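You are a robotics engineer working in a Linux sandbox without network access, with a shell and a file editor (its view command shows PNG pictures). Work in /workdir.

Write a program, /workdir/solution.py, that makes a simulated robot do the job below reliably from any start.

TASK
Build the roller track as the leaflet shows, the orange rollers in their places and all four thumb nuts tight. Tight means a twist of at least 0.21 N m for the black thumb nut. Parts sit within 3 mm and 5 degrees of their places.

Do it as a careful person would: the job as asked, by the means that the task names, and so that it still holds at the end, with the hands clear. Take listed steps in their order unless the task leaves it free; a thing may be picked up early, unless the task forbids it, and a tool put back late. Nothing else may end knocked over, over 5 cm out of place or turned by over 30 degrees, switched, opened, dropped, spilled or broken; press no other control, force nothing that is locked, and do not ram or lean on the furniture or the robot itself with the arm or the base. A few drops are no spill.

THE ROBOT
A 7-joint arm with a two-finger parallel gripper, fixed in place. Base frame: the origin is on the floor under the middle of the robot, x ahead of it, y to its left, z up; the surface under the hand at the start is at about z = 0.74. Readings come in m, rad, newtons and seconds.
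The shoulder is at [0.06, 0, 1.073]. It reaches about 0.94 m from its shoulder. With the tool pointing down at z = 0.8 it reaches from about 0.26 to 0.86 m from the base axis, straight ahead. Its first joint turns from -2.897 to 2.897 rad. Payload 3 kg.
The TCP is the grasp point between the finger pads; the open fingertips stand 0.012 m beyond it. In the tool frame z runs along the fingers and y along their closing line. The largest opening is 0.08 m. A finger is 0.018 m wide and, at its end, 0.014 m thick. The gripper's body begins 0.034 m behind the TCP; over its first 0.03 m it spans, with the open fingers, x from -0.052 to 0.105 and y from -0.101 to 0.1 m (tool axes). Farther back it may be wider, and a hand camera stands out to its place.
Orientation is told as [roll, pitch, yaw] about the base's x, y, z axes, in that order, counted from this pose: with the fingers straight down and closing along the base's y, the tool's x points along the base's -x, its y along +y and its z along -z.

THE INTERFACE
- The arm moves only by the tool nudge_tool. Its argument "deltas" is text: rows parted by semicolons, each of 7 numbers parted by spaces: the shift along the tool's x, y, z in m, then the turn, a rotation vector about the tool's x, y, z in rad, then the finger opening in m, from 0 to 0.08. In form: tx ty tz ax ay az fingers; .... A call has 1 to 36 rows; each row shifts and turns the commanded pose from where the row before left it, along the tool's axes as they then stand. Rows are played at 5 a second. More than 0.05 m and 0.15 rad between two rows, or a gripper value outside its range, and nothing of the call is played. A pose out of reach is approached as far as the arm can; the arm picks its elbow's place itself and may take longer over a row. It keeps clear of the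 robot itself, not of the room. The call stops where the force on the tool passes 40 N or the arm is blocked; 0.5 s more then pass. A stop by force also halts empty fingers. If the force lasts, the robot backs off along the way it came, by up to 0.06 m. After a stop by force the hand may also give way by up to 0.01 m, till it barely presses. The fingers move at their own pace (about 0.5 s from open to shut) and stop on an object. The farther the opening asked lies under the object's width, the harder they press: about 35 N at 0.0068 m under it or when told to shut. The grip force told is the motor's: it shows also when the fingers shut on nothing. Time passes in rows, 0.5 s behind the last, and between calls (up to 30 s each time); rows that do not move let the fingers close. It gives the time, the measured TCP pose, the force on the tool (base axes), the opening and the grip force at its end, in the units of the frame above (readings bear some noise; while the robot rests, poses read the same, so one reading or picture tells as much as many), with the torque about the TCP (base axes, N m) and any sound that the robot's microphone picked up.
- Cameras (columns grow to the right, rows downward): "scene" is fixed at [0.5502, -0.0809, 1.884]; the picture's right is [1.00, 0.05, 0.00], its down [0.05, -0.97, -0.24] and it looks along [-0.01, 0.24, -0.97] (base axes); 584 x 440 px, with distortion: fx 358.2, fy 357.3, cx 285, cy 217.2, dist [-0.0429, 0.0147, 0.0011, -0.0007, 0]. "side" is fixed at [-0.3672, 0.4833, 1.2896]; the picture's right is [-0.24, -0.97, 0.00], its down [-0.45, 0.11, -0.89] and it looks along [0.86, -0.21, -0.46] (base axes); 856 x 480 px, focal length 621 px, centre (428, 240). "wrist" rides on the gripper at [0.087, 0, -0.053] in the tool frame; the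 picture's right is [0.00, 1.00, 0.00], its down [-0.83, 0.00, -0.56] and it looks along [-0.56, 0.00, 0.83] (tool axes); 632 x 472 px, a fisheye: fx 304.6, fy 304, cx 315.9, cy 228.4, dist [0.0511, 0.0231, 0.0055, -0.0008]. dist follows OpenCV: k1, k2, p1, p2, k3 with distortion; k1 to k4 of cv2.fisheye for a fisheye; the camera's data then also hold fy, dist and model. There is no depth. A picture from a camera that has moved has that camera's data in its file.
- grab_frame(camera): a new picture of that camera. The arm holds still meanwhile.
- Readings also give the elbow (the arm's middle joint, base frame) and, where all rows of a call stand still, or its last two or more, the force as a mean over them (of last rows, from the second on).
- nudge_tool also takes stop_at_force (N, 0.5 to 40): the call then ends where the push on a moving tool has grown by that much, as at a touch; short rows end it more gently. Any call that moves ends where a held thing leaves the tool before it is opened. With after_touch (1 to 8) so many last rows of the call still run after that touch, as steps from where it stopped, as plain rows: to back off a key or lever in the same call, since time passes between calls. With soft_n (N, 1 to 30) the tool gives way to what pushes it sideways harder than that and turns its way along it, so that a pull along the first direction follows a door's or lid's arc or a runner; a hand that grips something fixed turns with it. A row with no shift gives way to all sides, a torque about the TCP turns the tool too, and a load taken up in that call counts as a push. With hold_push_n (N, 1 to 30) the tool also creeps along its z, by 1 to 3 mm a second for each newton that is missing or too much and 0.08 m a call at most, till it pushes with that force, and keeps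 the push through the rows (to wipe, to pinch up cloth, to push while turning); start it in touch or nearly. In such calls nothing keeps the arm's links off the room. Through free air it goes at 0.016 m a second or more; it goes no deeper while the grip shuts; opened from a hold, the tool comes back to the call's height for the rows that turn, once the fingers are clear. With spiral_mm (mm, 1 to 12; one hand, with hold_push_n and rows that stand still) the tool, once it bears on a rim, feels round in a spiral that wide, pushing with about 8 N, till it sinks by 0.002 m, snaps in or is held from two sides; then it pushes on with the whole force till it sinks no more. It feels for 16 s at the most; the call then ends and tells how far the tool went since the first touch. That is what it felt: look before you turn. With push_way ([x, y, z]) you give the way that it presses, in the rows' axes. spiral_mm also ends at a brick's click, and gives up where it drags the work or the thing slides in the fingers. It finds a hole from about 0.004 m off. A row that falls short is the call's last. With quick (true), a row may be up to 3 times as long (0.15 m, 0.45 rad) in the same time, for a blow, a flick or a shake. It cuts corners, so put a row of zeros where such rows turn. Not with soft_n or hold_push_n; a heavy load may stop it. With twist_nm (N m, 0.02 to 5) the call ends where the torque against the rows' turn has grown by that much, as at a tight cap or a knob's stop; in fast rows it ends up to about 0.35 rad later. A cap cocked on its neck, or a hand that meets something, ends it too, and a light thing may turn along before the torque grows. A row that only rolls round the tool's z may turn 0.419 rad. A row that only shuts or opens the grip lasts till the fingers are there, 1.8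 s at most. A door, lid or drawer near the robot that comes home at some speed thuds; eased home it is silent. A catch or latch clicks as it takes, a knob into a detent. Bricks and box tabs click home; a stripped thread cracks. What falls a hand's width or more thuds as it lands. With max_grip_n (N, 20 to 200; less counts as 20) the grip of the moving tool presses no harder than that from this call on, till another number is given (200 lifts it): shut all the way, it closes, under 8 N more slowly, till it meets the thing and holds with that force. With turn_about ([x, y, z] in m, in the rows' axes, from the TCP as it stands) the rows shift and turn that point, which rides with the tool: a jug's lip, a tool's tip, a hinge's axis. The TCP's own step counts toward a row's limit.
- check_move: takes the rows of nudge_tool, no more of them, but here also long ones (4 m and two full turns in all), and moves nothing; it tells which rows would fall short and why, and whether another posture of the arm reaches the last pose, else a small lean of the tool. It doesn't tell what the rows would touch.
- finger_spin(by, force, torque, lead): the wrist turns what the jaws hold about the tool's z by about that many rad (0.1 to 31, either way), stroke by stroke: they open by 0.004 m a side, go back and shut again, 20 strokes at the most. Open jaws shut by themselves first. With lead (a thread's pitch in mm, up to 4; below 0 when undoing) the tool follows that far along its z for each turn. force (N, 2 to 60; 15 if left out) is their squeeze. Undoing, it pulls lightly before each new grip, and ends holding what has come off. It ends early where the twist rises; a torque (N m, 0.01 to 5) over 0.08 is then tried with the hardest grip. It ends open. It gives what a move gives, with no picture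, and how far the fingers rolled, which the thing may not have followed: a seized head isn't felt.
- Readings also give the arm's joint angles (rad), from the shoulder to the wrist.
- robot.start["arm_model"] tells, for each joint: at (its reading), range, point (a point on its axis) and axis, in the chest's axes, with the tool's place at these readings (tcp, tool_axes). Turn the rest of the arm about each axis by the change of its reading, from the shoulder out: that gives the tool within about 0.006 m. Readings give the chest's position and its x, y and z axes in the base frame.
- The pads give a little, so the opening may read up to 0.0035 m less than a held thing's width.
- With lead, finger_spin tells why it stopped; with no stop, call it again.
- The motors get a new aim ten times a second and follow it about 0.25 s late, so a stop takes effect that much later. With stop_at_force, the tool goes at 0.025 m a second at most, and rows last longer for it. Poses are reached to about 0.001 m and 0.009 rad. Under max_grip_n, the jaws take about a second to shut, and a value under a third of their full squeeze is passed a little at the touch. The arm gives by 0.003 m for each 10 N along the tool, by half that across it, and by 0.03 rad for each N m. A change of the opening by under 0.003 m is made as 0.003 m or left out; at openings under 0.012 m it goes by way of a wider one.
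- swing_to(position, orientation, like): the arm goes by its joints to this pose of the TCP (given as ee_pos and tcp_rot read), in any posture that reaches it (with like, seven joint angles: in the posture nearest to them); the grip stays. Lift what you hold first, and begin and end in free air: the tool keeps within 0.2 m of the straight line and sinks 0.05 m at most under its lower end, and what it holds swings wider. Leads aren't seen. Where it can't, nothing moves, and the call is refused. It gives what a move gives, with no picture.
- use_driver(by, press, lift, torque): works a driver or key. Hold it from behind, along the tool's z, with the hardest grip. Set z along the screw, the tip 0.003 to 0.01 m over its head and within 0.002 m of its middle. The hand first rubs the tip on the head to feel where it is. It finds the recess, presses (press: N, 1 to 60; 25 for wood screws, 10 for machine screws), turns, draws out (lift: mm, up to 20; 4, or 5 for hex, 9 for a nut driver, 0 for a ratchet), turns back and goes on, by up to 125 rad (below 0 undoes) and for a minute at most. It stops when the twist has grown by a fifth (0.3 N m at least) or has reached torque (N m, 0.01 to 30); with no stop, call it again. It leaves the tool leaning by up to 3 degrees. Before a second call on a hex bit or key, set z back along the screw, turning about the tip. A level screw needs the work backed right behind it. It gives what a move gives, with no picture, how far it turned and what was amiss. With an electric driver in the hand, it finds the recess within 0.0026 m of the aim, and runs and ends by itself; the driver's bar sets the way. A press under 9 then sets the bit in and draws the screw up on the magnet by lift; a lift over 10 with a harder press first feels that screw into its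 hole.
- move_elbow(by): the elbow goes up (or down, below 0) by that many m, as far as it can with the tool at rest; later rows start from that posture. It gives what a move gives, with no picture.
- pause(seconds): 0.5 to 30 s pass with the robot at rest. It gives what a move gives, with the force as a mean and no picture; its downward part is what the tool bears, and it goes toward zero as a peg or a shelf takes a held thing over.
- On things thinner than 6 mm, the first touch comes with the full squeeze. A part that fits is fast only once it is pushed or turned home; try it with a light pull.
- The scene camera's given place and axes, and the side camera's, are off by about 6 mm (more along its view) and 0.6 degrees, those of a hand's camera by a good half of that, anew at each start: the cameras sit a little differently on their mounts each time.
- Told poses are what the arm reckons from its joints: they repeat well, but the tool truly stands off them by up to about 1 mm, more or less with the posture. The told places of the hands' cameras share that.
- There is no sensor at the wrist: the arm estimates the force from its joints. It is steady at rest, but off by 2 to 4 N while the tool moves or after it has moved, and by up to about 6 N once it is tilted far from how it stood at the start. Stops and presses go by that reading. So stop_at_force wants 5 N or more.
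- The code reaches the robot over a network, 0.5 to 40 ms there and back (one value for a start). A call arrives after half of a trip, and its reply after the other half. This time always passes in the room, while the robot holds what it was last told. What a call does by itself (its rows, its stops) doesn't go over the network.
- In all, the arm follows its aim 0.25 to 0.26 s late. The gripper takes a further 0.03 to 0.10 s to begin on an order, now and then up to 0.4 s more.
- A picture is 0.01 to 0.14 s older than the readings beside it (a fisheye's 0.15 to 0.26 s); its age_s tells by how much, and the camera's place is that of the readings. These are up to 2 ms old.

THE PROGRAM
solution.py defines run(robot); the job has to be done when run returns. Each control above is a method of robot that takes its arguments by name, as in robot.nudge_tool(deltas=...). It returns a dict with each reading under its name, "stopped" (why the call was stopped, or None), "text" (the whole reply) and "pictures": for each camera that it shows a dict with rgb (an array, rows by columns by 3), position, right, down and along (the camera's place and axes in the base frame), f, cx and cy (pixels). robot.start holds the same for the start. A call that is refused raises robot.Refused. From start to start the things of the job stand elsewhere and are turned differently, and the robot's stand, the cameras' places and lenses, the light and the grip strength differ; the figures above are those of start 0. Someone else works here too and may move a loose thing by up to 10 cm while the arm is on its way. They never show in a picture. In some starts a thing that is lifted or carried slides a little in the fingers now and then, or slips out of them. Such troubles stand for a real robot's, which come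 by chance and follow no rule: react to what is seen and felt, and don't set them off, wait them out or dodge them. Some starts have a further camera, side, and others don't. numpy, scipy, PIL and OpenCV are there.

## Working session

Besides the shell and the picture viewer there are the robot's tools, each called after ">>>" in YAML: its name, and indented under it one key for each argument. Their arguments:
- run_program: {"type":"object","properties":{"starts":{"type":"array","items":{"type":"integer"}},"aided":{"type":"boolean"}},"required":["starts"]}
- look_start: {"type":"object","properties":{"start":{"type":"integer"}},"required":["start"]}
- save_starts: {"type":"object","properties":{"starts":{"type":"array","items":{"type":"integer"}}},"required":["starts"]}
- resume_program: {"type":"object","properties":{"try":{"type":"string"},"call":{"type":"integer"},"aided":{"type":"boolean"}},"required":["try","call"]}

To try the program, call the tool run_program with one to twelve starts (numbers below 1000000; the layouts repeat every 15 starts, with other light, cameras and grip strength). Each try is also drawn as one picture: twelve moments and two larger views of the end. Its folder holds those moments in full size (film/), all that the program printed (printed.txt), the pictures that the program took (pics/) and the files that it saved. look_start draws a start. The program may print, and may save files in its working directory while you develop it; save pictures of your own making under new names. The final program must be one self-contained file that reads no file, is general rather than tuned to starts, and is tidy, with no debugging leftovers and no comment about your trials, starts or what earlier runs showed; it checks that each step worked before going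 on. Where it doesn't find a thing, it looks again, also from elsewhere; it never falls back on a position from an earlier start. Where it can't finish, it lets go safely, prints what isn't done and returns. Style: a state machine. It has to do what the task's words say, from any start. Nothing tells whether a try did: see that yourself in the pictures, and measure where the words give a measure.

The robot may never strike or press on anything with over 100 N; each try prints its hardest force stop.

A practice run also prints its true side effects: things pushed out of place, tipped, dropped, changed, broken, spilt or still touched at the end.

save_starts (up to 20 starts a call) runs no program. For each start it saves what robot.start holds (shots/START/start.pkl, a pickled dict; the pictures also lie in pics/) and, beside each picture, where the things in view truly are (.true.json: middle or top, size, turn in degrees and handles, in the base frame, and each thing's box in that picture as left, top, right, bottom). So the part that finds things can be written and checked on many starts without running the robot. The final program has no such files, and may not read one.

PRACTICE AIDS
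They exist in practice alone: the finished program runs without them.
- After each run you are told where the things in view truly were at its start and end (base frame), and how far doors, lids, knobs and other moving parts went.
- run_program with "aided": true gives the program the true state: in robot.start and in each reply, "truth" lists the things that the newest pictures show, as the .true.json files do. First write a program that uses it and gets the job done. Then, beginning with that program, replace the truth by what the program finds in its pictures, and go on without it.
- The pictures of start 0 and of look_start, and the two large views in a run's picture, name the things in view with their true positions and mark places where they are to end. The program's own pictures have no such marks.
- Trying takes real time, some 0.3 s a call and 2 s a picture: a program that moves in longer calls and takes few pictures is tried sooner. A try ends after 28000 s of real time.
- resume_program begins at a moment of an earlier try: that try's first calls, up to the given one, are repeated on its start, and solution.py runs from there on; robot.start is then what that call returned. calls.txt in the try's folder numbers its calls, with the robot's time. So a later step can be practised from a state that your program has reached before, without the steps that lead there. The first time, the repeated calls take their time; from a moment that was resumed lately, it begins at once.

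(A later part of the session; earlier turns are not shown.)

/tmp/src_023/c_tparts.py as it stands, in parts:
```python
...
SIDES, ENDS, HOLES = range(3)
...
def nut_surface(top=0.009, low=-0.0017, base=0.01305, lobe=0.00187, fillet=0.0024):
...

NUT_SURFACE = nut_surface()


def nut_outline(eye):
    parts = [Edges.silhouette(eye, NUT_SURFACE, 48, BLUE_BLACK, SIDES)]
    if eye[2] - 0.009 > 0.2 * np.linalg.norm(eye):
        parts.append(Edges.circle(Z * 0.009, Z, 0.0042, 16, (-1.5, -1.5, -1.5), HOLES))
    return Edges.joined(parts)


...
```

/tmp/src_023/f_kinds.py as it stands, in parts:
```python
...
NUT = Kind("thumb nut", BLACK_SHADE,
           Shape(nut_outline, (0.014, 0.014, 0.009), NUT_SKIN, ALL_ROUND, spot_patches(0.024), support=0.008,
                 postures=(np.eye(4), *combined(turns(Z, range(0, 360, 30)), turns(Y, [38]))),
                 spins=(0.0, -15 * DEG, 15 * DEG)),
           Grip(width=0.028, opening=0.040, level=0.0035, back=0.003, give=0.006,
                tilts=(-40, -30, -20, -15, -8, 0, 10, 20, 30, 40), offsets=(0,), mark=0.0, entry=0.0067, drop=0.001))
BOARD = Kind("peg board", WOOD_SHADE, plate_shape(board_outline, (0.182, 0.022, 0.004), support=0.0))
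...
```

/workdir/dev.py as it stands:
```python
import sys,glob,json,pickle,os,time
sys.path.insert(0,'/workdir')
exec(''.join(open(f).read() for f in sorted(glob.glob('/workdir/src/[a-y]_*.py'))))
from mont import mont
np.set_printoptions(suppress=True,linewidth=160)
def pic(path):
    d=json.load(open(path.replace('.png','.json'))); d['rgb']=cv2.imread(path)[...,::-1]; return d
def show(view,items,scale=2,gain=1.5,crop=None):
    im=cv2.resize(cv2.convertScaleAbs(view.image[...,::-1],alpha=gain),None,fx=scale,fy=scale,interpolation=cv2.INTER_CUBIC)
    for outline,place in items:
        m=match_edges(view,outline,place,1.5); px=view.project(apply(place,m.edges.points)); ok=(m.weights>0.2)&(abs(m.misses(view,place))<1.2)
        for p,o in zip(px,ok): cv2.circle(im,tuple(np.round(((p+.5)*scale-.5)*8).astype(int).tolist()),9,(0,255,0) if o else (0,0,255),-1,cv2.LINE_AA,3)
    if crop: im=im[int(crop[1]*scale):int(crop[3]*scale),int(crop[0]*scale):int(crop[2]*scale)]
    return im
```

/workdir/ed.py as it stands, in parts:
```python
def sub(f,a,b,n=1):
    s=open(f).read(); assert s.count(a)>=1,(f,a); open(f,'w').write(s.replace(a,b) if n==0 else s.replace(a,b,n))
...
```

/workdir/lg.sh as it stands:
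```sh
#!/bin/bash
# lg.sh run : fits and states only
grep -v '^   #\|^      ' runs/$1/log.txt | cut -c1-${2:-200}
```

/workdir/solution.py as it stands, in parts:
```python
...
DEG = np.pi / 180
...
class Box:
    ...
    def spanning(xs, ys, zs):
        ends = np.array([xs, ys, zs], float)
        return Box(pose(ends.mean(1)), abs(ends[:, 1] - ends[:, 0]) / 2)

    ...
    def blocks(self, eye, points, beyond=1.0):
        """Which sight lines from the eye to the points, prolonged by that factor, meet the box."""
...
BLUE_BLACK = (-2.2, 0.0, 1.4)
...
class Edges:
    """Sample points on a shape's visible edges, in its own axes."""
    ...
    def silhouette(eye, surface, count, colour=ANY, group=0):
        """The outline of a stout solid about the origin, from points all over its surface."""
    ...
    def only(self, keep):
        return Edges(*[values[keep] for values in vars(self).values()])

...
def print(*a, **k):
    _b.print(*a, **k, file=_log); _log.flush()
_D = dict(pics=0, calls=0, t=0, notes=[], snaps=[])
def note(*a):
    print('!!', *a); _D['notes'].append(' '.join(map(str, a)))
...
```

```bash
cd /workdir && for f in ex/common.py ex/e7.py ex/e6.py ex/s1.py; do echo "--- $f"; cat $f; done; cat rv.py; ls runs | tail -30
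```

```text
--- ex/common.py
_c = dict(frame=flat_pose([0.5935, 0.3029, 0.7852], -0.7261))
FRAME0 = _c['frame']
def T(p, yaw, tilt=0, lean=0): return pose(p, hand_axes(yaw, tilt, lean))
def up(a, d): return shifted(a, Z * d)
def at_z(a, z): return shifted(a, Z * (z - a[2, 3]))
def truth(r, *names):
    for t in r.truth or []:
        if any(n in t['name'] for n in names):
            c = np.array(t['centre']); print('      TRUTH', t['name'], c, 'in frame', apply(inverse(FRAME0), c), t['yaw'], t['tilt'], t['foot_top_z'])
def pick(a, g, opening, h=0.90, grip=0.0, look=True):
    assert a.settle(at_z(a.aim, max(a.aim[2, 3], h)), at_z(g, h), up(g, 0.04), opening=opening)
    if look: a.look()
    a.move(up(g, 0.02)); a.move(g, stop_at_force=8)
    a.move(opening=grip, rest=1)
    a.move(up(g, 0.03), shift=0.015)
def place(a, p, opening, h=0.90, above=0.02, below=0.006, look=True, then=None):
    assert a.settle(at_z(a.aim, h), at_z(p, h), up(p, above))
    if look: a.look()
    a.move(up(p, -below), stop_at_force=8, shift=0.003)
    print('   short by', (a.tool[2, 3] - p[2, 3]) * 1e3)
    if then: then()
    a.move(opening=opening, rest=2)
    a.move(up(a.aim, 0.06), rest=3)
    if look: a.look()

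def spiral(a, mm=3, n=10):
    a.move(rest=2, hold_push_n=n, spiral_mm=mm, push_way=list(map(float, -a.aim[2, :3])))
    a.aim = a.tool
--- ex/e7.py
def run(robot):
    r = Logged(robot); a = Arm(r); tilt = -15 * DEG; a.opening = 0.038
    c = a.tool[:3, 3].copy(); y0 = 0.7
    z = 0.8515
    for k in range(34):
        start = T(np.r_[c[:2], z], y0 + 0.78, tilt); z -= 1.56 * 0.00125 / 2 / np.pi
        end = T(np.r_[c[:2], z], y0 - 0.78, tilt)
        a.move(opening=0.038, rest=1); a.move(start, quick=True, angle=0.4, rest=1)
        a.move(opening=0.025, rest=1)
        if not a.move(end, twist_nm=0.3, angle=0.145): break
    print('SEATED?', k); a.move(rest=4); a.look()
    a.move(opening=0.038, rest=4); a.move(T(np.r_[c[:2], z], y0 + 0.5, tilt), rest=4); a.move(opening=0.0, rest=4)
    for k in range(24):
        a.move(T(np.r_[c[:2], z], y0 + 0.5 - 0.02 * (k + 1) - 0.06 * max(k - 14, 0), tilt), rest=4)
    a.look()
    a.move(opening=0.04, rest=4); a.move(up(a.aim, 0.05)); a.look(); truth(r, 'frame')
--- ex/e6.py
def run(robot):
    r = Logged(robot); a = Arm(r)
    fy = yaw_of(FRAME0); ky = 28 * DEG
    for name, c, z, off, op in (('stop', (.852, -.075), .809, 0.095, 0.024), ('rail', (.8045, .0165), .763, 0.09, 0.034), ('keeper', (.7575, .1045), .763, 0.07, 0.034)):
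        print(name)
        g = T(np.r_[c, z] - heading(ky) * off, ky, -10 * DEG)
        pick(a, g, op, h=0.88, look=False)
        a.move(up(g, 0.05)); a.move(up(g, 0.09), up(g, 0.05), up(g, 0.09), up(g, 0.05), rest=5); a.look(); truth(r, name)
        a.move(up(g, 0.005), shift=0.01); a.move(g, stop_at_force=8); a.move(opening=op, rest=2); a.move(up(g, 0.05))
    print('NUT'); tilt = -15 * DEG
    pick(a, T([.4453, .1127, 0.7605], 0.5, tilt), 0.044)
    c = apply(FRAME0, STUDS[0] + Z * (0.054 + 0.0205)); y0 = 0.7
    p = T(c, y0 + 0.7, tilt)
    a.settle(at_z(a.aim, 0.90), at_z(p, 0.90), up(p, 0.008)); a.look()
    a.move(up(p, -0.012), stop_at_force=6, shift=0.002); a.move(rest=3); a.look()
    spiral(a, 2, 8); a.look()
    z = a.tool[2, 3]
    for k in range(34):
        start = T(np.r_[c[:2], z], y0 + 0.7, tilt); z -= 1.4 * 0.00125 / 2 / np.pi
        end = T(np.r_[c[:2], z], y0 - 0.7, tilt)
        a.move(opening=0.038, rest=1); a.move(start, quick=True, angle=0.3, rest=1)
        a.move(opening=0.025, rest=1)
        if not a.move(end, twist_nm=0.2): break
        if k % 8 == 0: a.look()
    print('SEATED?', k); a.move(rest=4); a.look()
    a.move(opening=0.038, rest=4); a.move(T(np.r_[c[:2], z], y0 + 0.5, tilt), rest=4); a.move(opening=0.0, rest=4)
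    for k in range(24):
        a.move(T(np.r_[c[:2], z], y0 + 0.5 - 0.02 * (k + 1) - 0.06 * max(k - 14, 0), tilt), rest=4)
    a.look()
    a.move(opening=0.04, rest=4); a.move(up(a.aim, 0.05)); a.look(); truth(r, 'frame')
--- ex/s1.py
def viewpoint(eye, yaw, tilt):
    """The pose of the tool that brings the camera to a place, or as near as the arm reaches."""
    axes = hand_axes(yaw, tilt)
    tool = pose(eye - axes @ CAMERA_IN_HAND[:3, 3], axes)
    while reach_left(tool) < 0.015:
        tool = shifted(tool, -0.01 * heading(bearing(tool[:3, 3])))
    while gap(tool[:3, 3], SHOULDER) < 0.3:
        tool = shifted(tool, 0.01 * heading(bearing(tool[:3, 3])))
    return tool

def run(robot):
    r = Logged(robot); a = Arm(r)
    first = View(robot.start['pictures']['wrist'], opening=a.width)
    f = find_frame([first]); print('frame', f.pose[:3, 3], yaw_of(f.pose))
    mid = f.pose[:3, 3] * [1, 1, 0]
    out = f.pose[:3, 1] * [1, 1, 0]; out = unit(out * np.sign(out @ (mid - SHOULDER)))
    left = np.cross(Z, out); yaw = np.arctan2(out[1], out[0])
    side = 1 if (a.tool[:3, 3] - mid) @ left > 0 else -1
    spots = [(side * s, -0.18, 1.10, 0, 12) for s in (0.38, 0.19, 0, -0.19, -0.38)]
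    spots += [(-side * 0.36, -0.04, 1.08, 0, 12), (-side * 0.15, -0.03, 1.02, side * 90, 10), (0, -0.12, 1.0, 0, 10), (side * 0.15, -0.03, 1.02, -side * 90, 10), (side * 0.36, -0.04, 1.08, 0, 12)]
    for s, o, z, t, tilt in spots:
        g = viewpoint(mid + s * left + o * out + Z * z, yaw + t * DEG, tilt * DEG)
        print('turn', wrist_turn(g), 'reach', reach_left(g))
        ok = a.settle(g); a.look()
from dev import *
KN={k.name:k for k in (GREY_ROLLER,ORANGE_ROLLER,END_STOP,KEEPER,RAIL,SPACER,NUT,BOARD)}
class Run:
    def __init__(s,name):
        s.dir='/workdir/runs/'+name; s.snaps=pickle.load(open(s.dir+'/snaps.pkl','rb'))
        s.files=sorted(glob.glob(s.dir+'/pics/*wrist.png'),key=lambda f:int(os.path.basename(f).split('_')[0])); s.mount=next((x['mount'] for x in s.snaps if x['fn']=='survey'),np.eye(4))
        s.off=1 if os.path.basename(s.files[0]).startswith('000') else 0
    def file(s,n): return s.files[n-1+s.off]
    def at(s,n,fn=None): return [x for x in s.snaps if x['pic']==n and (fn is None or x['fn']==fn)]
    def view(s,n,opening=0.08,snap=None):
        v=View(pic(s.file(n)),s.mount,opening)
        if snap:
            d=snap['views'][-1]; v.covers=[Box(*b) for b in d['covers']]; v.blockers=[Box(*b) for b in d['blockers']]
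        return v
    def bench(s,n):
        x=[x for x in s.snaps if 'bench' in x and x['pic']<=n][-1]; d=x['bench']; b=Bench(d['frame']); seats=[q for st in b.steps for q in st]
        b.filled=[seats[i] for i in d['filled']]; b.loose=[Part(KN[k],p) for k,p in d['loose']]; b.boards=[Part(BOARD,p) for p in d['boards']]
        b.leaflet=d['leaflet'] and Box(*d['leaflet']); b.wood=d['wood'].astype(float); b.shunned=d['shunned']; return b
    def draw(s,n,scale=1,gain=1.5,marks=True):
        xs=[x for x in s.at(n) if 'fit' in x]
        im=cv2.resize(cv2.convertScaleAbs(cv2.imread(s.file(n)),alpha=gain),None,fx=scale,fy=scale,interpolation=cv2.INTER_CUBIC)
        for x in xs if marks else []:
            v=s.view(n,snap=x); o=partial(track_outline,s.bench(n).filled) if x['kind']=='frame' else KN[x['kind']].shape.outline
            m=match_edges(v,o,x['fit'],1.5); px=v.project(apply(x['fit'],m.edges.points)); ok=(m.weights>0.2)&(abs(m.misses(v,x['fit']))<1.2)
            for p,k in zip(px,ok): cv2.circle(im,tuple(np.round(((p+.5)*scale-.5)*8).astype(int).tolist()),9,(0,255,0) if k else (0,0,255),-1,cv2.LINE_AA,3)
        cv2.putText(im,f'{s.dir[-11:]} {n} '+' '.join(x['fn'][4:]+'%.2f'%x['q'] for x in xs),(60,16),0,0.5,(0,255,255),1); return im
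if __name__=='__main__':
    # rv.py cols scale run:pic,pic ...
    ims=[]
    for a in sys.argv[3:]:
        r,ps=a.split(':'); R=Run(r); ims+=[R.draw(abs(int(p)),float(sys.argv[2]),marks=int(p)>0) for p in ps.split(',')]
    mont(ims,int(sys.argv[1]),'v/rv.png')
021_start30
021_start31
021_start32
021_start39
021_start40
021_start41
022_start33
022_start34
022_start35
022_start36
022_start37
022_start38
022_start42
022_start43
022_start44
022_start45
022_start46
022_start47
023_start33
023_start46
023_start48
023_start49
023_start50
023_start51
023_start52
023_start53
023_start54
023_start55
023_start56
023_start57
```

```bash
cd /workdir && grep -h "plan spacer" runs/02[123]_*/log.txt | sed 's/.*tilt/tilt/' | awk '{print $2}' | sort -n | uniq -c | tr '\n' ';'; echo; grep -h "plan thumb" runs/02[123]_*/log.txt | sed 's/.*tilt/tilt/' | awk '{print $2}' | sort -n | uniq -c | tr '\n' ';'; echo; grep "plan thumb" runs/02[123]_*/log.txt | grep -v "tilt -\?0 \|tilt -8 \|tilt 10 \|tilt -15 " | cut -c1-170; cat src/b_view.py
```

```text
      6 -50;     13 -20;      7 -15;     23 -8;     90 -0;      1 10;      2 20;      5 70;
      3 -40;      6 -30;      1 -20;     14 -15;     11 -8;     91 -0;      7 10;      2 20;      7 30;      6 40;
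runs/021_start22/log.txt:   plan thumb nut from [0.3555 0.3156 0.7506] to [ 0.101  -0.103   0.0563] offset 3 tilt -40 short 0
runs/021_start31/log.txt:   plan thumb nut from [0.5104 0.3118 0.749 ] to [-0.119   0.103   0.0563] offset -1 tilt 30 short 0
runs/021_start31/log.txt:   plan thumb nut from [0.6099 0.2188 0.749 ] to [0.101  0.103  0.0563] offset -2 tilt 40 short 0
runs/021_start40/log.txt:   plan thumb nut from [0.5818 0.2709 0.749 ] to [0.101  0.103  0.0563] offset -2 tilt 40 short 0
runs/021_start41/log.txt:   plan thumb nut from [0.5105 0.2267 0.7519] to [-0.119   0.103   0.0563] offset 3 tilt -30 short 0
runs/021_start41/log.txt:   plan thumb nut from [0.4059 0.4036 0.749 ] to [0.101  0.103  0.0563] offset -1 tilt 30 short 0
runs/022_start34/log.txt:   plan thumb nut from [0.4639 0.1557 0.749 ] to [0.101  0.103  0.0563] offset 1 tilt -30 short 0
runs/022_start35/log.txt:   plan thumb nut from [ 0.4124 -0.2711  0.7518] to [-0.119  -0.103   0.0563] offset -2 tilt 20 short 0
runs/022_start37/log.txt:   plan thumb nut from [0.3548 0.3153 0.7509] to [ 0.101  -0.103   0.0563] offset 2 tilt -40 short 0
runs/022_start42/log.txt:   plan thumb nut from [0.3685 0.217  0.7534] to [-0.119   0.103   0.0563] offset -3 tilt 30 short 0
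runs/022_start42/log.txt:   plan thumb nut from [0.4968 0.1698 0.7522] to [ 0.101  -0.103   0.0563] offset 3 tilt -30 short 0
runs/022_start46/log.txt:   plan thumb nut from [0.5102 0.3113 0.749 ] to [-0.119   0.103   0.0563] offset -1 tilt 30 short 0
runs/022_start46/log.txt:   plan thumb nut from [0.6102 0.2172 0.749 ] to [0.101  0.103  0.0563] offset -2 tilt 40 short 0
runs/023_start46/log.txt:   plan thumb nut from [0.51   0.3116 0.749 ] to [-0.119   0.103   0.0563] offset -1 tilt 30 short 0
runs/023_start46/log.txt:   plan thumb nut from [0.61   0.2175 0.749 ] to [0.101  0.103  0.0563] offset -2 tilt 40 short 0
runs/023_start46/log.txt:   plan thumb nut from [0.6112 0.2159 0.749 ] to [0.101  0.103  0.0563] offset 1 tilt -30 short 0
runs/023_start49/log.txt:   plan thumb nut from [0.4654 0.1556 0.749 ] to [-0.119  -0.103   0.0563] offset -2 tilt 40 short 0
runs/023_start50/log.txt:   plan thumb nut from [ 0.4137 -0.2702  0.7516] to [-0.119  -0.103   0.0563] offset -2 tilt 20 short 0
runs/023_start52/log.txt:   plan thumb nut from [0.3557 0.3139 0.7512] to [ 0.101  -0.103   0.0563] offset 2 tilt -40 short 0
runs/023_start55/log.txt:   plan thumb nut from [0.4466 0.3917 0.749 ] to [0.101  0.103  0.0563] offset 1 tilt -20 short 0
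runs/023_start55/log.txt:   plan thumb nut from [0.5825 0.2695 0.749 ] to [-0.119   0.103   0.0563] offset -2 tilt 40 short 0
runs/023_start56/log.txt:   plan thumb nut from [0.511  0.2255 0.7515] to [-0.119   0.103   0.0563] offset 3 tilt -30 short 0
runs/023_start56/log.txt:   plan thumb nut from [0.4067 0.4025 0.749 ] to [0.101  0.103  0.0563] offset -1 tilt 30 short 0
runs/023_start57/log.txt:   plan thumb nut from [0.4966 0.1709 0.7518] to [ 0.101  -0.103   0.0563] offset 3 tilt -30 short 0
runs/023_start57/log.txt:   plan thumb nut from [0.3684 0.218  0.7522] to [-0.119   0.103   0.0563] offset -4 tilt 30 short 0

# ------------------------------------------------------------------ pictures and edge fitting

BLUE = (-1.0, 0.0, 1.0)
YELLOW = (0.0, 1.0, -1.6)
RED = (1.0, -2.0, 0.0)
BRIGHT = (0.5, 0.5, 0.5)
DARK = (-0.8, -0.7, -0.4)
BLUE_BLACK = (-2.2, 0.0, 1.4)
DULL = (-0.7, -1.0, 0.8)
ANY = (0.0, 0.0, 0.0)


def sample(image, pixels):
    """An image's values at a table of pixels."""
    if pixels.size == 0:
        return np.zeros(pixels.shape[:2] + image.shape[2:])
    return cv2.remap(image, np.ascontiguousarray(pixels, np.float32), None, cv2.INTER_LINEAR)


def contrast(inner, outer, colour, light):
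    """How clearly the two sides of edges differ in the way that their colours ask for, at this brightness."""
    drop = inner - outer
    return np.where(colour.any(-1), (drop * colour).sum(-1), np.linalg.norm(drop, axis=-1)) / np.sqrt(light + 20)


class View:
    """A picture of the wrist camera, at this opening of the fingers. Mount is its true pose within its told pose."""

    def __init__(self, picture, mount, opening):
        axes = np.array([picture["right"], picture["down"], picture["along"]], float).T
        self.told = pose(picture["position"], Rotation.from_matrix(axes).as_matrix())
        self.pose = self.told @ mount
        self.focal = np.array([picture["f"], picture.get("fy", picture["f"])], float)
        self.centre = np.array([picture["cx"], picture["cy"]], float)
        self.dist = np.array(picture.get("dist", np.zeros(5)), float)
        self.fisheye = picture.get("model") == "fisheye"
        self.image = cv2.GaussianBlur(np.asarray(picture["rgb"], np.float32), (0, 0), 0.7)
        self.tool = self.told @ inverse(CAMERA_IN_HAND)
        # The whole part of the picture that shows a cover is left out. A blocker hides only what lies behind it.
        self.covers = [*[box.grown(0.0008).at(self.tool) for box in finger_boxes(opening)], PALM.at(self.tool)]
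        self.blockers = []

    @property
    def eye(self):
        return self.pose[:3, 3]

    @cached_property
    def clear(self):
        """For each pixel, whether it shows the room rather than the hand."""
        mask = self.holds(np.dstack(np.meshgrid(*map(np.arange, self.image.shape[1::-1])))).astype(np.float32)
        for box in self.covers:
            for corners in self.project(box.pieces(0.03)):
                cv2.fillConvexPoly(mask, cv2.convexHull(corners.astype(np.int32)), 0)
        return mask

    def moved(self, new_pose):
        other = copy.copy(self)
        other.pose = new_pose
        other.__dict__.pop("clear", None)
        return other

    def without(self, boxes):
        """The view, less the parts of its picture that show the boxes."""
        other = self.moved(self.pose)
        other.covers = [*self.covers, *boxes]
        return other

    def behind(self, boxes):
        """The view, less whatever the boxes hide."""
        other = copy.copy(self)
        other.blockers = [*self.blockers, *boxes]
        return other

    def project(self, points):
        x, y, z = np.moveaxis(apply(inverse(self.pose), points), -1, 0)
        k = self.dist
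        if self.fisheye:
            radius = np.hypot(x, y) + 1e-12
            angle = np.minimum(np.arctan2(radius, z), 1.5)
            scale = angle * np.polyval([k[3], k[2], k[1], k[0], 1], angle ** 2) / radius
            a, b = x * scale, y * scale
        else:
            z = np.maximum(z, 0.6 * np.hypot(x, y) + 1e-6)
            a, b = x / z, y / z
            r2 = a * a + b * b
            scale = np.polyval([k[4], k[1], k[0], 1], r2)
            a, b = (a * scale + 2 * k[2] * a * b + k[3] * (r2 + 2 * a * a),
                    b * scale + k[2] * (r2 + 2 * b * b) + 2 * k[3] * a * b)
        return np.stack([a, b], -1) * self.focal + self.centre

    def holds(self, pixels, border=3):
        """Which pixels lie within the picture."""
        size = np.array(self.image.shape[1::-1])
        inside = ((pixels > border) & (pixels < size - 1 - border)).all(-1)
        if self.fisheye:
            inside &= np.linalg.norm(pixels - self.centre, axis=-1) < 1.17 * self.focal[0] - border
        return inside

    def sees(self, points):
        return self.holds(self.project(points)) & ~hidden(self.covers + self.blockers, self.eye, points)

    def colours(self, pixels):
        return sample(self.image, pixels)


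@dataclass
class Edges:
    """Sample points on a shape's visible edges, in its own axes."""
    points: np.ndarray
    along: np.ndarray
    inward: np.ndarray
    colour: np.ndarray   # the mix of red, green and blue that is stronger on the inward side, or ANY
    group: np.ndarray

    @staticmethod
    def line(a, b, inward, count, colour=ANY, group=0):
        a, b = np.array(a, float), np.array(b, float)
        share = (np.arange(count)[:, None] + 0.7) / (count + 0.4)
        return Edges(a + share * (b - a), np.tile(unit(b - a), (count, 1)), np.tile(inward, (count, 1)),
                     np.tile(colour, (count, 1)), np.full(count, group))

    @staticmethod
    def circle(middle, axis, radius, count, colour=ANY, group=0, side=0):
        """A rim. Inward is toward its middle or, with side, along its axis."""
        u = unit(np.cross(axis, Y))
        angle = (np.arange(count)[:, None] + 0.5) * 2 * np.pi / count
        spoke = np.cos(angle) * u + np.sin(angle) * np.cross(axis, u)
        inward = np.tile(side * axis, (count, 1)) if side else -spoke
        return Edges(middle + radius * spoke, np.cross(axis, spoke), inward, np.tile(colour, (count, 1)),
                     np.full(count, group))

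    @staticmethod
    def flanks(eye, axis, ends, radius, count, colour=ANY, group=0):
        """The two outlines of a cylinder about an axis through the origin."""
        toward = eye - (eye @ axis) * axis
        cosine = min(radius / max(np.linalg.norm(toward), 1e-6), 0.99)
        lines = []
        for sign in (-1, 1):
            spoke = cosine * unit(toward) + sign * np.sqrt(1 - cosine ** 2) * np.cross(axis, unit(toward))
            lines.append(Edges.line(ends[0] * axis + radius * spoke, ends[1] * axis + radius * spoke, -spoke, count,
                                    colour, group))
        return Edges.joined(lines)

    @staticmethod
    def silhouette(eye, surface, count, colour=ANY, group=0):
        """The outline of a stout solid about the origin, from points all over its surface."""
        u = unit(np.cross(eye, [0.1, 0.2, 0.9]))
        v = np.cross(unit(eye), u)
        flat = (surface @ u + 1j * surface @ v) / ((eye - surface) @ unit(eye))
        sector = (np.angle(flat) % (2 * np.pi) * count / (2 * np.pi)).astype(int) % count
        order = np.lexsort((abs(flat), sector))
        rim = order[np.r_[np.diff(sector[order]) > 0, True]]
        way = np.roll(flat[rim], -1) - np.roll(flat[rim], 1)
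        along = unit(way.real[:, None] * u + way.imag[:, None] * v)
        return Edges(surface[rim], along, np.cross(unit(eye), along), np.tile(colour, (len(rim), 1)),
                     np.full(len(rim), group))

    @staticmethod
    def joined(parts):
        return Edges(*[np.concatenate(values) for values in zip(*[vars(part).values() for part in parts])])

    def at(self, carrier):
        axes = carrier[:3, :3].T
        return Edges(apply(carrier, self.points), self.along @ axes, self.inward @ axes, self.colour, self.group)

    def only(self, keep):
        return Edges(*[values[keep] for values in vars(self).values()])

    def outward(self, eye):
        """Directions across the edges and across the sight lines, pointing off the inward side."""
        across = unit(np.cross(self.points - eye, self.along))
        return across * -np.sign((across * self.inward).sum(1))[:, None]


def edges_in_view(view, outline, place):
    """The edges that the view shows of a shape at this pose, with their pixels and outward normals."""
    eye = apply(inverse(place), view.eye)
    edges = outline(eye)
    outward = edges.outward(eye)
    margin = outward * np.linalg.norm(edges.points - eye, axis=1)[:, None] * 2 / view.focal[0]
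    keep = view.sees(apply(place, edges.points + margin)) & view.sees(apply(place, edges.points - margin))
    edges, outward = edges.only(keep), outward[keep]
    pixels = view.project(apply(place, edges.points))
    normals = unit(view.project(apply(place, edges.points + 1e-4 * edges.along)) - pixels)[:, ::-1] * [1, -1]
    normals *= np.sign(((view.project(apply(place, edges.points + 1e-4 * outward)) - pixels) * normals).sum(1))[:, None]
    return edges, pixels, normals


def edge_strength(view, edges, pixels, normals, reach):
    """How much like its edge the picture looks across each sample point: offsets in pixels, and strengths."""
    offsets = np.arange(-reach - 1, reach + 1.01, 0.5)
    spots = pixels[:, None] + offsets[None, :, None] * normals[:, None]
    sideways = normals[:, None, ::-1] * [1, -1]
    profile = sum(view.colours(spots + k * sideways) for k in (-1, 0, 1)) / 3
    strength = contrast(profile[:, :-4], profile[:, 4:], edges.colour[:, None], profile.mean((1, 2))[:, None])
    return offsets[2:-2], strength * view.holds(spots[:, 2:-2], 1)


@dataclass
class Matches:
    edges: Edges
    pixels: np.ndarray
    normals: np.ndarray
    weights: np.ndarray

    def misses(self, view, place):
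        return ((view.project(apply(place, self.edges.points)) - self.pixels) * self.normals).sum(1)


def match_edges(view, outline, place, reach):
    """For each visible sample point, the best edge in the picture within reach pixels of it."""
    edges, pixels, normals = edges_in_view(view, outline, place)
    offsets, strength = edge_strength(view, edges, pixels, normals, reach + 0.5)
    left, middle, right = strength[:, :-2], strength[:, 1:-1], strength[:, 2:]
    peaks = np.where((middle >= left) & (middle > right), middle, 0)
    best = np.argmax(peaks * np.exp(-0.5 * (offsets[1:-1] / reach) ** 2), axis=1)
    a, b, c, height = (values[np.arange(len(best)), best] for values in (left, middle, right, peaks))
    found = offsets[1:-1][best] + np.clip(0.25 * (a - c) / np.minimum(a - 2 * b + c, -1e-9), -0.5, 0.5)
    return Matches(edges, pixels + found[:, None] * normals, normals, np.clip(height - 0.4, 0, 1))


def solve(misses, weights, start, spread, noise):
    """Robust least squares. misses(x) are in pixels, and x is held to zero with these standard deviations."""
    x = start.copy()
    now = misses(x)
    slopes = np.stack([(misses(x + 1e-5 * step) - now) / 1e-5 for step in np.eye(len(x))], 1)
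    for _ in range(6):
        rest = now + slopes @ (x - start)
        trust = weights / (1 + (rest / noise) ** 2) ** 2
        normal = slopes.T @ (slopes * trust[:, None]) + np.diag(1 / spread ** 2)
        x -= np.linalg.solve(normal, slopes.T @ (trust * rest) + x / spread ** 2)
    return x


@dataclass
class Fit:
    pose: np.ndarray
    hits: np.ndarray     # for each sample point, how well an edge lies on it
    groups: np.ndarray

    def share(self, *groups):
        """The share of the visible sample points (of these groups) that lie on an edge."""
        hits = self.hits[np.isin(self.groups, groups)] if groups else self.hits
        return float(hits.sum() / max(len(hits), 4))

    def quality(self):
        """Like the share of all points, but small groups count for more."""
        return (self.share() + float(np.mean([self.share(group) for group in np.unique(self.groups)] or 0))) / 2


def fit_pose(views, outline, guess, spread, reaches=(6, 4, 2.5, 1.5, 1.5), start=None):
    """Lays a shape's edges onto the pictures. It may leave the guess by spread along and about its own axes."""
    x = np.zeros(6) if start is None else np.array(start, float)
    spread = np.maximum(spread, 1e-6)
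    for reach in reaches:
        matches = [match_edges(view, outline, changed(guess, x), reach) for view in views]
        weights = np.concatenate([m.weights for m in matches])

        def misses(step):
            return np.concatenate([m.misses(view, changed(guess, step)) for m, view in zip(matches, views)])

        x = solve(misses, weights, x, spread, 0.6 * reach)
    hits = np.minimum(2 * weights, 1) * (abs(misses(x)) < 1.2)
    return Fit(changed(guess, x), hits, np.concatenate([m.edges.group for m in matches]))


def edges_met(view, outline, guess, steps, margin):
    """For each of many small changes of a pose (rows of steps), how many edges it meets, group by group."""
    eye = apply(inverse(changed(guess, steps.mean(0))), view.eye)
    edges = outline(eye)
    across = edges.outward(eye) * (margin + np.linalg.norm(edges.points - eye, axis=1)[:, None] / view.focal[0])
    turns = Rotation.from_rotvec(-steps[:, 3:]).as_matrix()
    inner, outer = (view.project(apply(guess, points @ turns + steps[:, None, :3]))
                    for points in (edges.points - across, edges.points + across))
    sides = view.colours(inner), view.colours(outer)
    met = np.tanh(np.maximum(contrast(*sides, edges.colour, sum(sides).mean(-1) / 2), 0) / 4)
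    seen = sample(view.clear, inner) * sample(view.clear, outer)
    groups = [seen * (edges.group == group) for group in np.unique(edges.group)]
    return sum((met * among).sum(1) / np.sqrt(among.sum(1) + 4) for among in groups)


def search_pose(views, outline, guess, steps, margin=0.0007):
    """The change of a pose, among the rows of steps, that meets the most edges."""
    scores = [sum(edges_met(view, outline, guess, some, margin) for view in views) for some in np.array_split(steps, 7)]
    return steps[np.concatenate(scores).argmax()]


def step_grid(**ranges):
    """Rows of pose changes, such as x=(limit, step), for the shifts x, y, z and the turns roll, pitch, yaw."""
    axes = []
    for name in ("x", "y", "z", "roll", "pitch", "yaw"):
        limit, step = ranges.get(name, (0, 1))
        axes.append(np.arange(-round(limit / step), round(limit / step) + 1) * step)
    return np.stack(np.meshgrid(*axes, indexing="ij"), -1).reshape(-1, 6)
```

```bash
cd /workdir; ./lg.sh 023_start52 | grep -A16 "tilt -40" | tail -18; ./lg.sh 022_start37 | grep -A16 "tilt -40" | tail -18
```

```text
   plan thumb nut from [0.3557 0.3139 0.7512] to [ 0.101  -0.103   0.0563] offset 2 tilt -40 short 0
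== INSPECT thumb nut
   fit_lying @170 OK q 0.77 n 48:0.8 16:0.7 [-0.8 0.8 -0.2 mm; 1.7 -0.9 0.0 deg]
== GRASP thumb nut
   fit_held @171 OK q 0.68 n 34:0.7 [-0.5 0.3 -0.4 mm; 0.0 0.7 0.0 deg]
== CARRY thumb nut
== ALIGN thumb nut
   fit_held @172 OK q 0.97 n 34:1.0 [-0.0 0.4 0.0 mm; -0.0 0.5 0.0 deg]
   fit_frame @172 OK q 0.82 n 9:0.9 13:0.9 10:0.7 276:0.8 [-0.6 -0.5 0.0 mm; 0.0 0.0 0.0 deg]
   fit_held @173 OK q 0.94 n 34:0.9 [-0.0 0.1 0.0 mm; -0.0 0.4 0.0 deg]
   fit_frame @173 OK q 0.79 n 29:1.0 13:1.0 14:0.6 167:0.7 [0.1 0.3 0.0 mm; 0.0 0.0 -0.1 deg]
== INSERT thumb nut
   fit_held @174 OK q 0.94 n 34:0.9 [-0.0 -0.2 0.1 mm; -0.1 0.2 0.0 deg]
== RELEASE thumb nut
== CHECK thumb nut
   fit_seated @176 OK q 0.92 n 96:0.9 32:1.0 [0.1 -0.3 -1.5 mm; 0.7 -0.1 -0.0 deg]
== CHOOSE 
   plan thumb nut from [0.3548 0.3153 0.7509] to [ 0.101  -0.103   0.0563] offset 2 tilt -40 short 0
== INSPECT thumb nut
   fit_lying @160 OK q 0.76 n 48:0.6 16:1.0 [0.3 0.6 0.0 mm; 1.7 -1.9 0.0 deg]
== GRASP thumb nut
   fit_held @161 OK q 0.62 n 34:0.6 [1.3 -0.3 1.2 mm; 0.0 -0.2 0.0 deg]
== CARRY thumb nut
== ALIGN thumb nut
   fit_held @162 OK q 0.88 n 34:0.9 [-0.0 0.1 0.3 mm; 0.3 1.1 0.0 deg]
   fit_frame @162 OK q 0.83 n 10:1.0 13:0.9 10:0.6 274:0.8 [-0.2 0.2 0.0 mm; 0.0 0.0 0.1 deg]
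   fit_held @163 OK q 0.94 n 34:0.9 [-0.0 0.0 0.1 mm; 0.1 0.3 0.0 deg]
   fit_frame @163 OK q 0.74 n 29:1.0 13:1.0 14:0.2 150:0.7 [0.1 0.1 0.0 mm; 0.0 0.0 -0.0 deg]
== INSERT thumb nut
   fit_held @164 OK q 0.94 n 34:0.9 [0.0 0.4 -0.6 mm; 0.0 0.1 0.0 deg]
== RELEASE thumb nut
== CHECK thumb nut
   fit_seated @166 OK q 0.95 n 96:0.9 32:1.0 [0.0 -0.3 -1.1 mm; 0.3 -0.4 -0.0 deg]
== CHOOSE 
```

```bash
cd /workdir && python3 rv.py 2 1.3 023_start52:171,172,173,-174
```

```text
(no output)
```

View /workdir/v/rv.png

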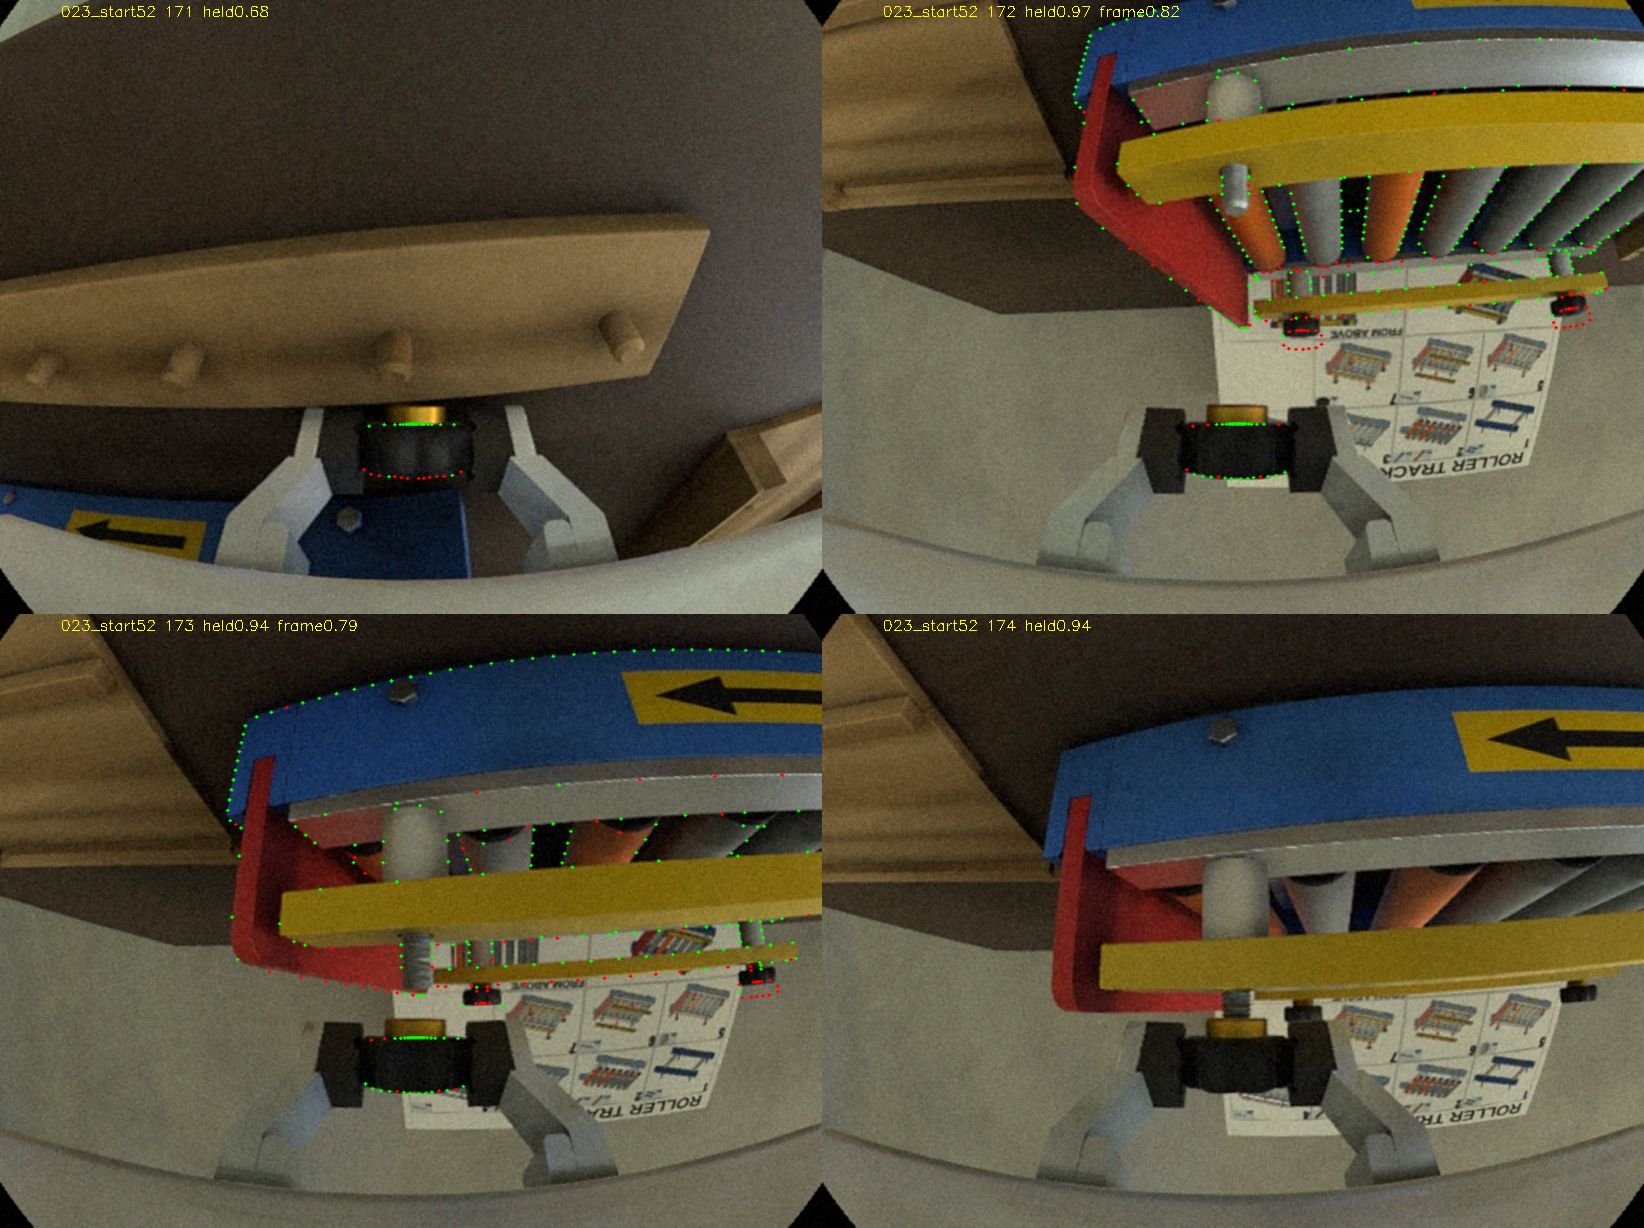

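```bash
cd /workdir && python3 - <<'E'
from ed import *
sub('src/c_tparts.py','''NUT_SURFACE = nut_surface()
''','''NUT_SURFACE = nut_surface()
NUT_HUB = Box.spanning((-0.0075, 0.0075), (-0.0075, 0.0075), (-0.009, -0.002))
''')
sub('src/c_tparts.py','''    parts = [Edges.silhouette(eye, NUT_SURFACE, 48, BLUE_BLACK, SIDES)]
''','''    rim = Edges.silhouette(eye, NUT_SURFACE, 48, BLUE_BLACK, SIDES)
    parts = [rim.only(~NUT_HUB.blocks(eye, rim.points))]
''')
sub('src/f_kinds.py','''                tilts=(-40, -30, -20, -15, -8, 0, 10, 20, 30, 40), offsets=(0,), mark=0.0, entry=0.0067, drop=0.001))''',
'''                tilts=(-70, -60, -50, -40, -30, -20, -15, -8, 0, 10, 20, 30, 40), offsets=(0,), mark=0.0,
                entry=0.0067, drop=0.001))''')
E
cat > ex/f1.py <<'E'
_ho = holds_of
_run0 = run
def holds_of(kind):
    h, c = _ho(kind)
    if kind is NUT:
        t = np.rint(np.arctan2(-h[:, 0, 2], -h[:, 2, 2]) / DEG)
        c = c - 40 * (t == _D['force']) - 25 * (t < -45)
    return h, c
def run(robot):
    _D['force'] = (-50, -60, -70)[int(np.asarray(robot.start['pictures']['wrist']['rgb']).sum()) % 3]
    note('force', _D['force'])
    _run0(robot)
E
./mk.sh ex/u1.py ex/f1.py && python3 - <<'E'
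import solution as s, numpy as np
h,c=s._ho(s.NUT); print(np.rint(np.arctan2(-h[:,0,2],-h[:,2,2])/s.DEG),c)
E
```

```text
[-70. -60. -50. -40. -30. -20. -15.  -8.  -0.  10.  20.  30.  40.] [0. 0. 0. 0. 0. 0. 0. 0. 0. 0. 0. 0. 0.]
```

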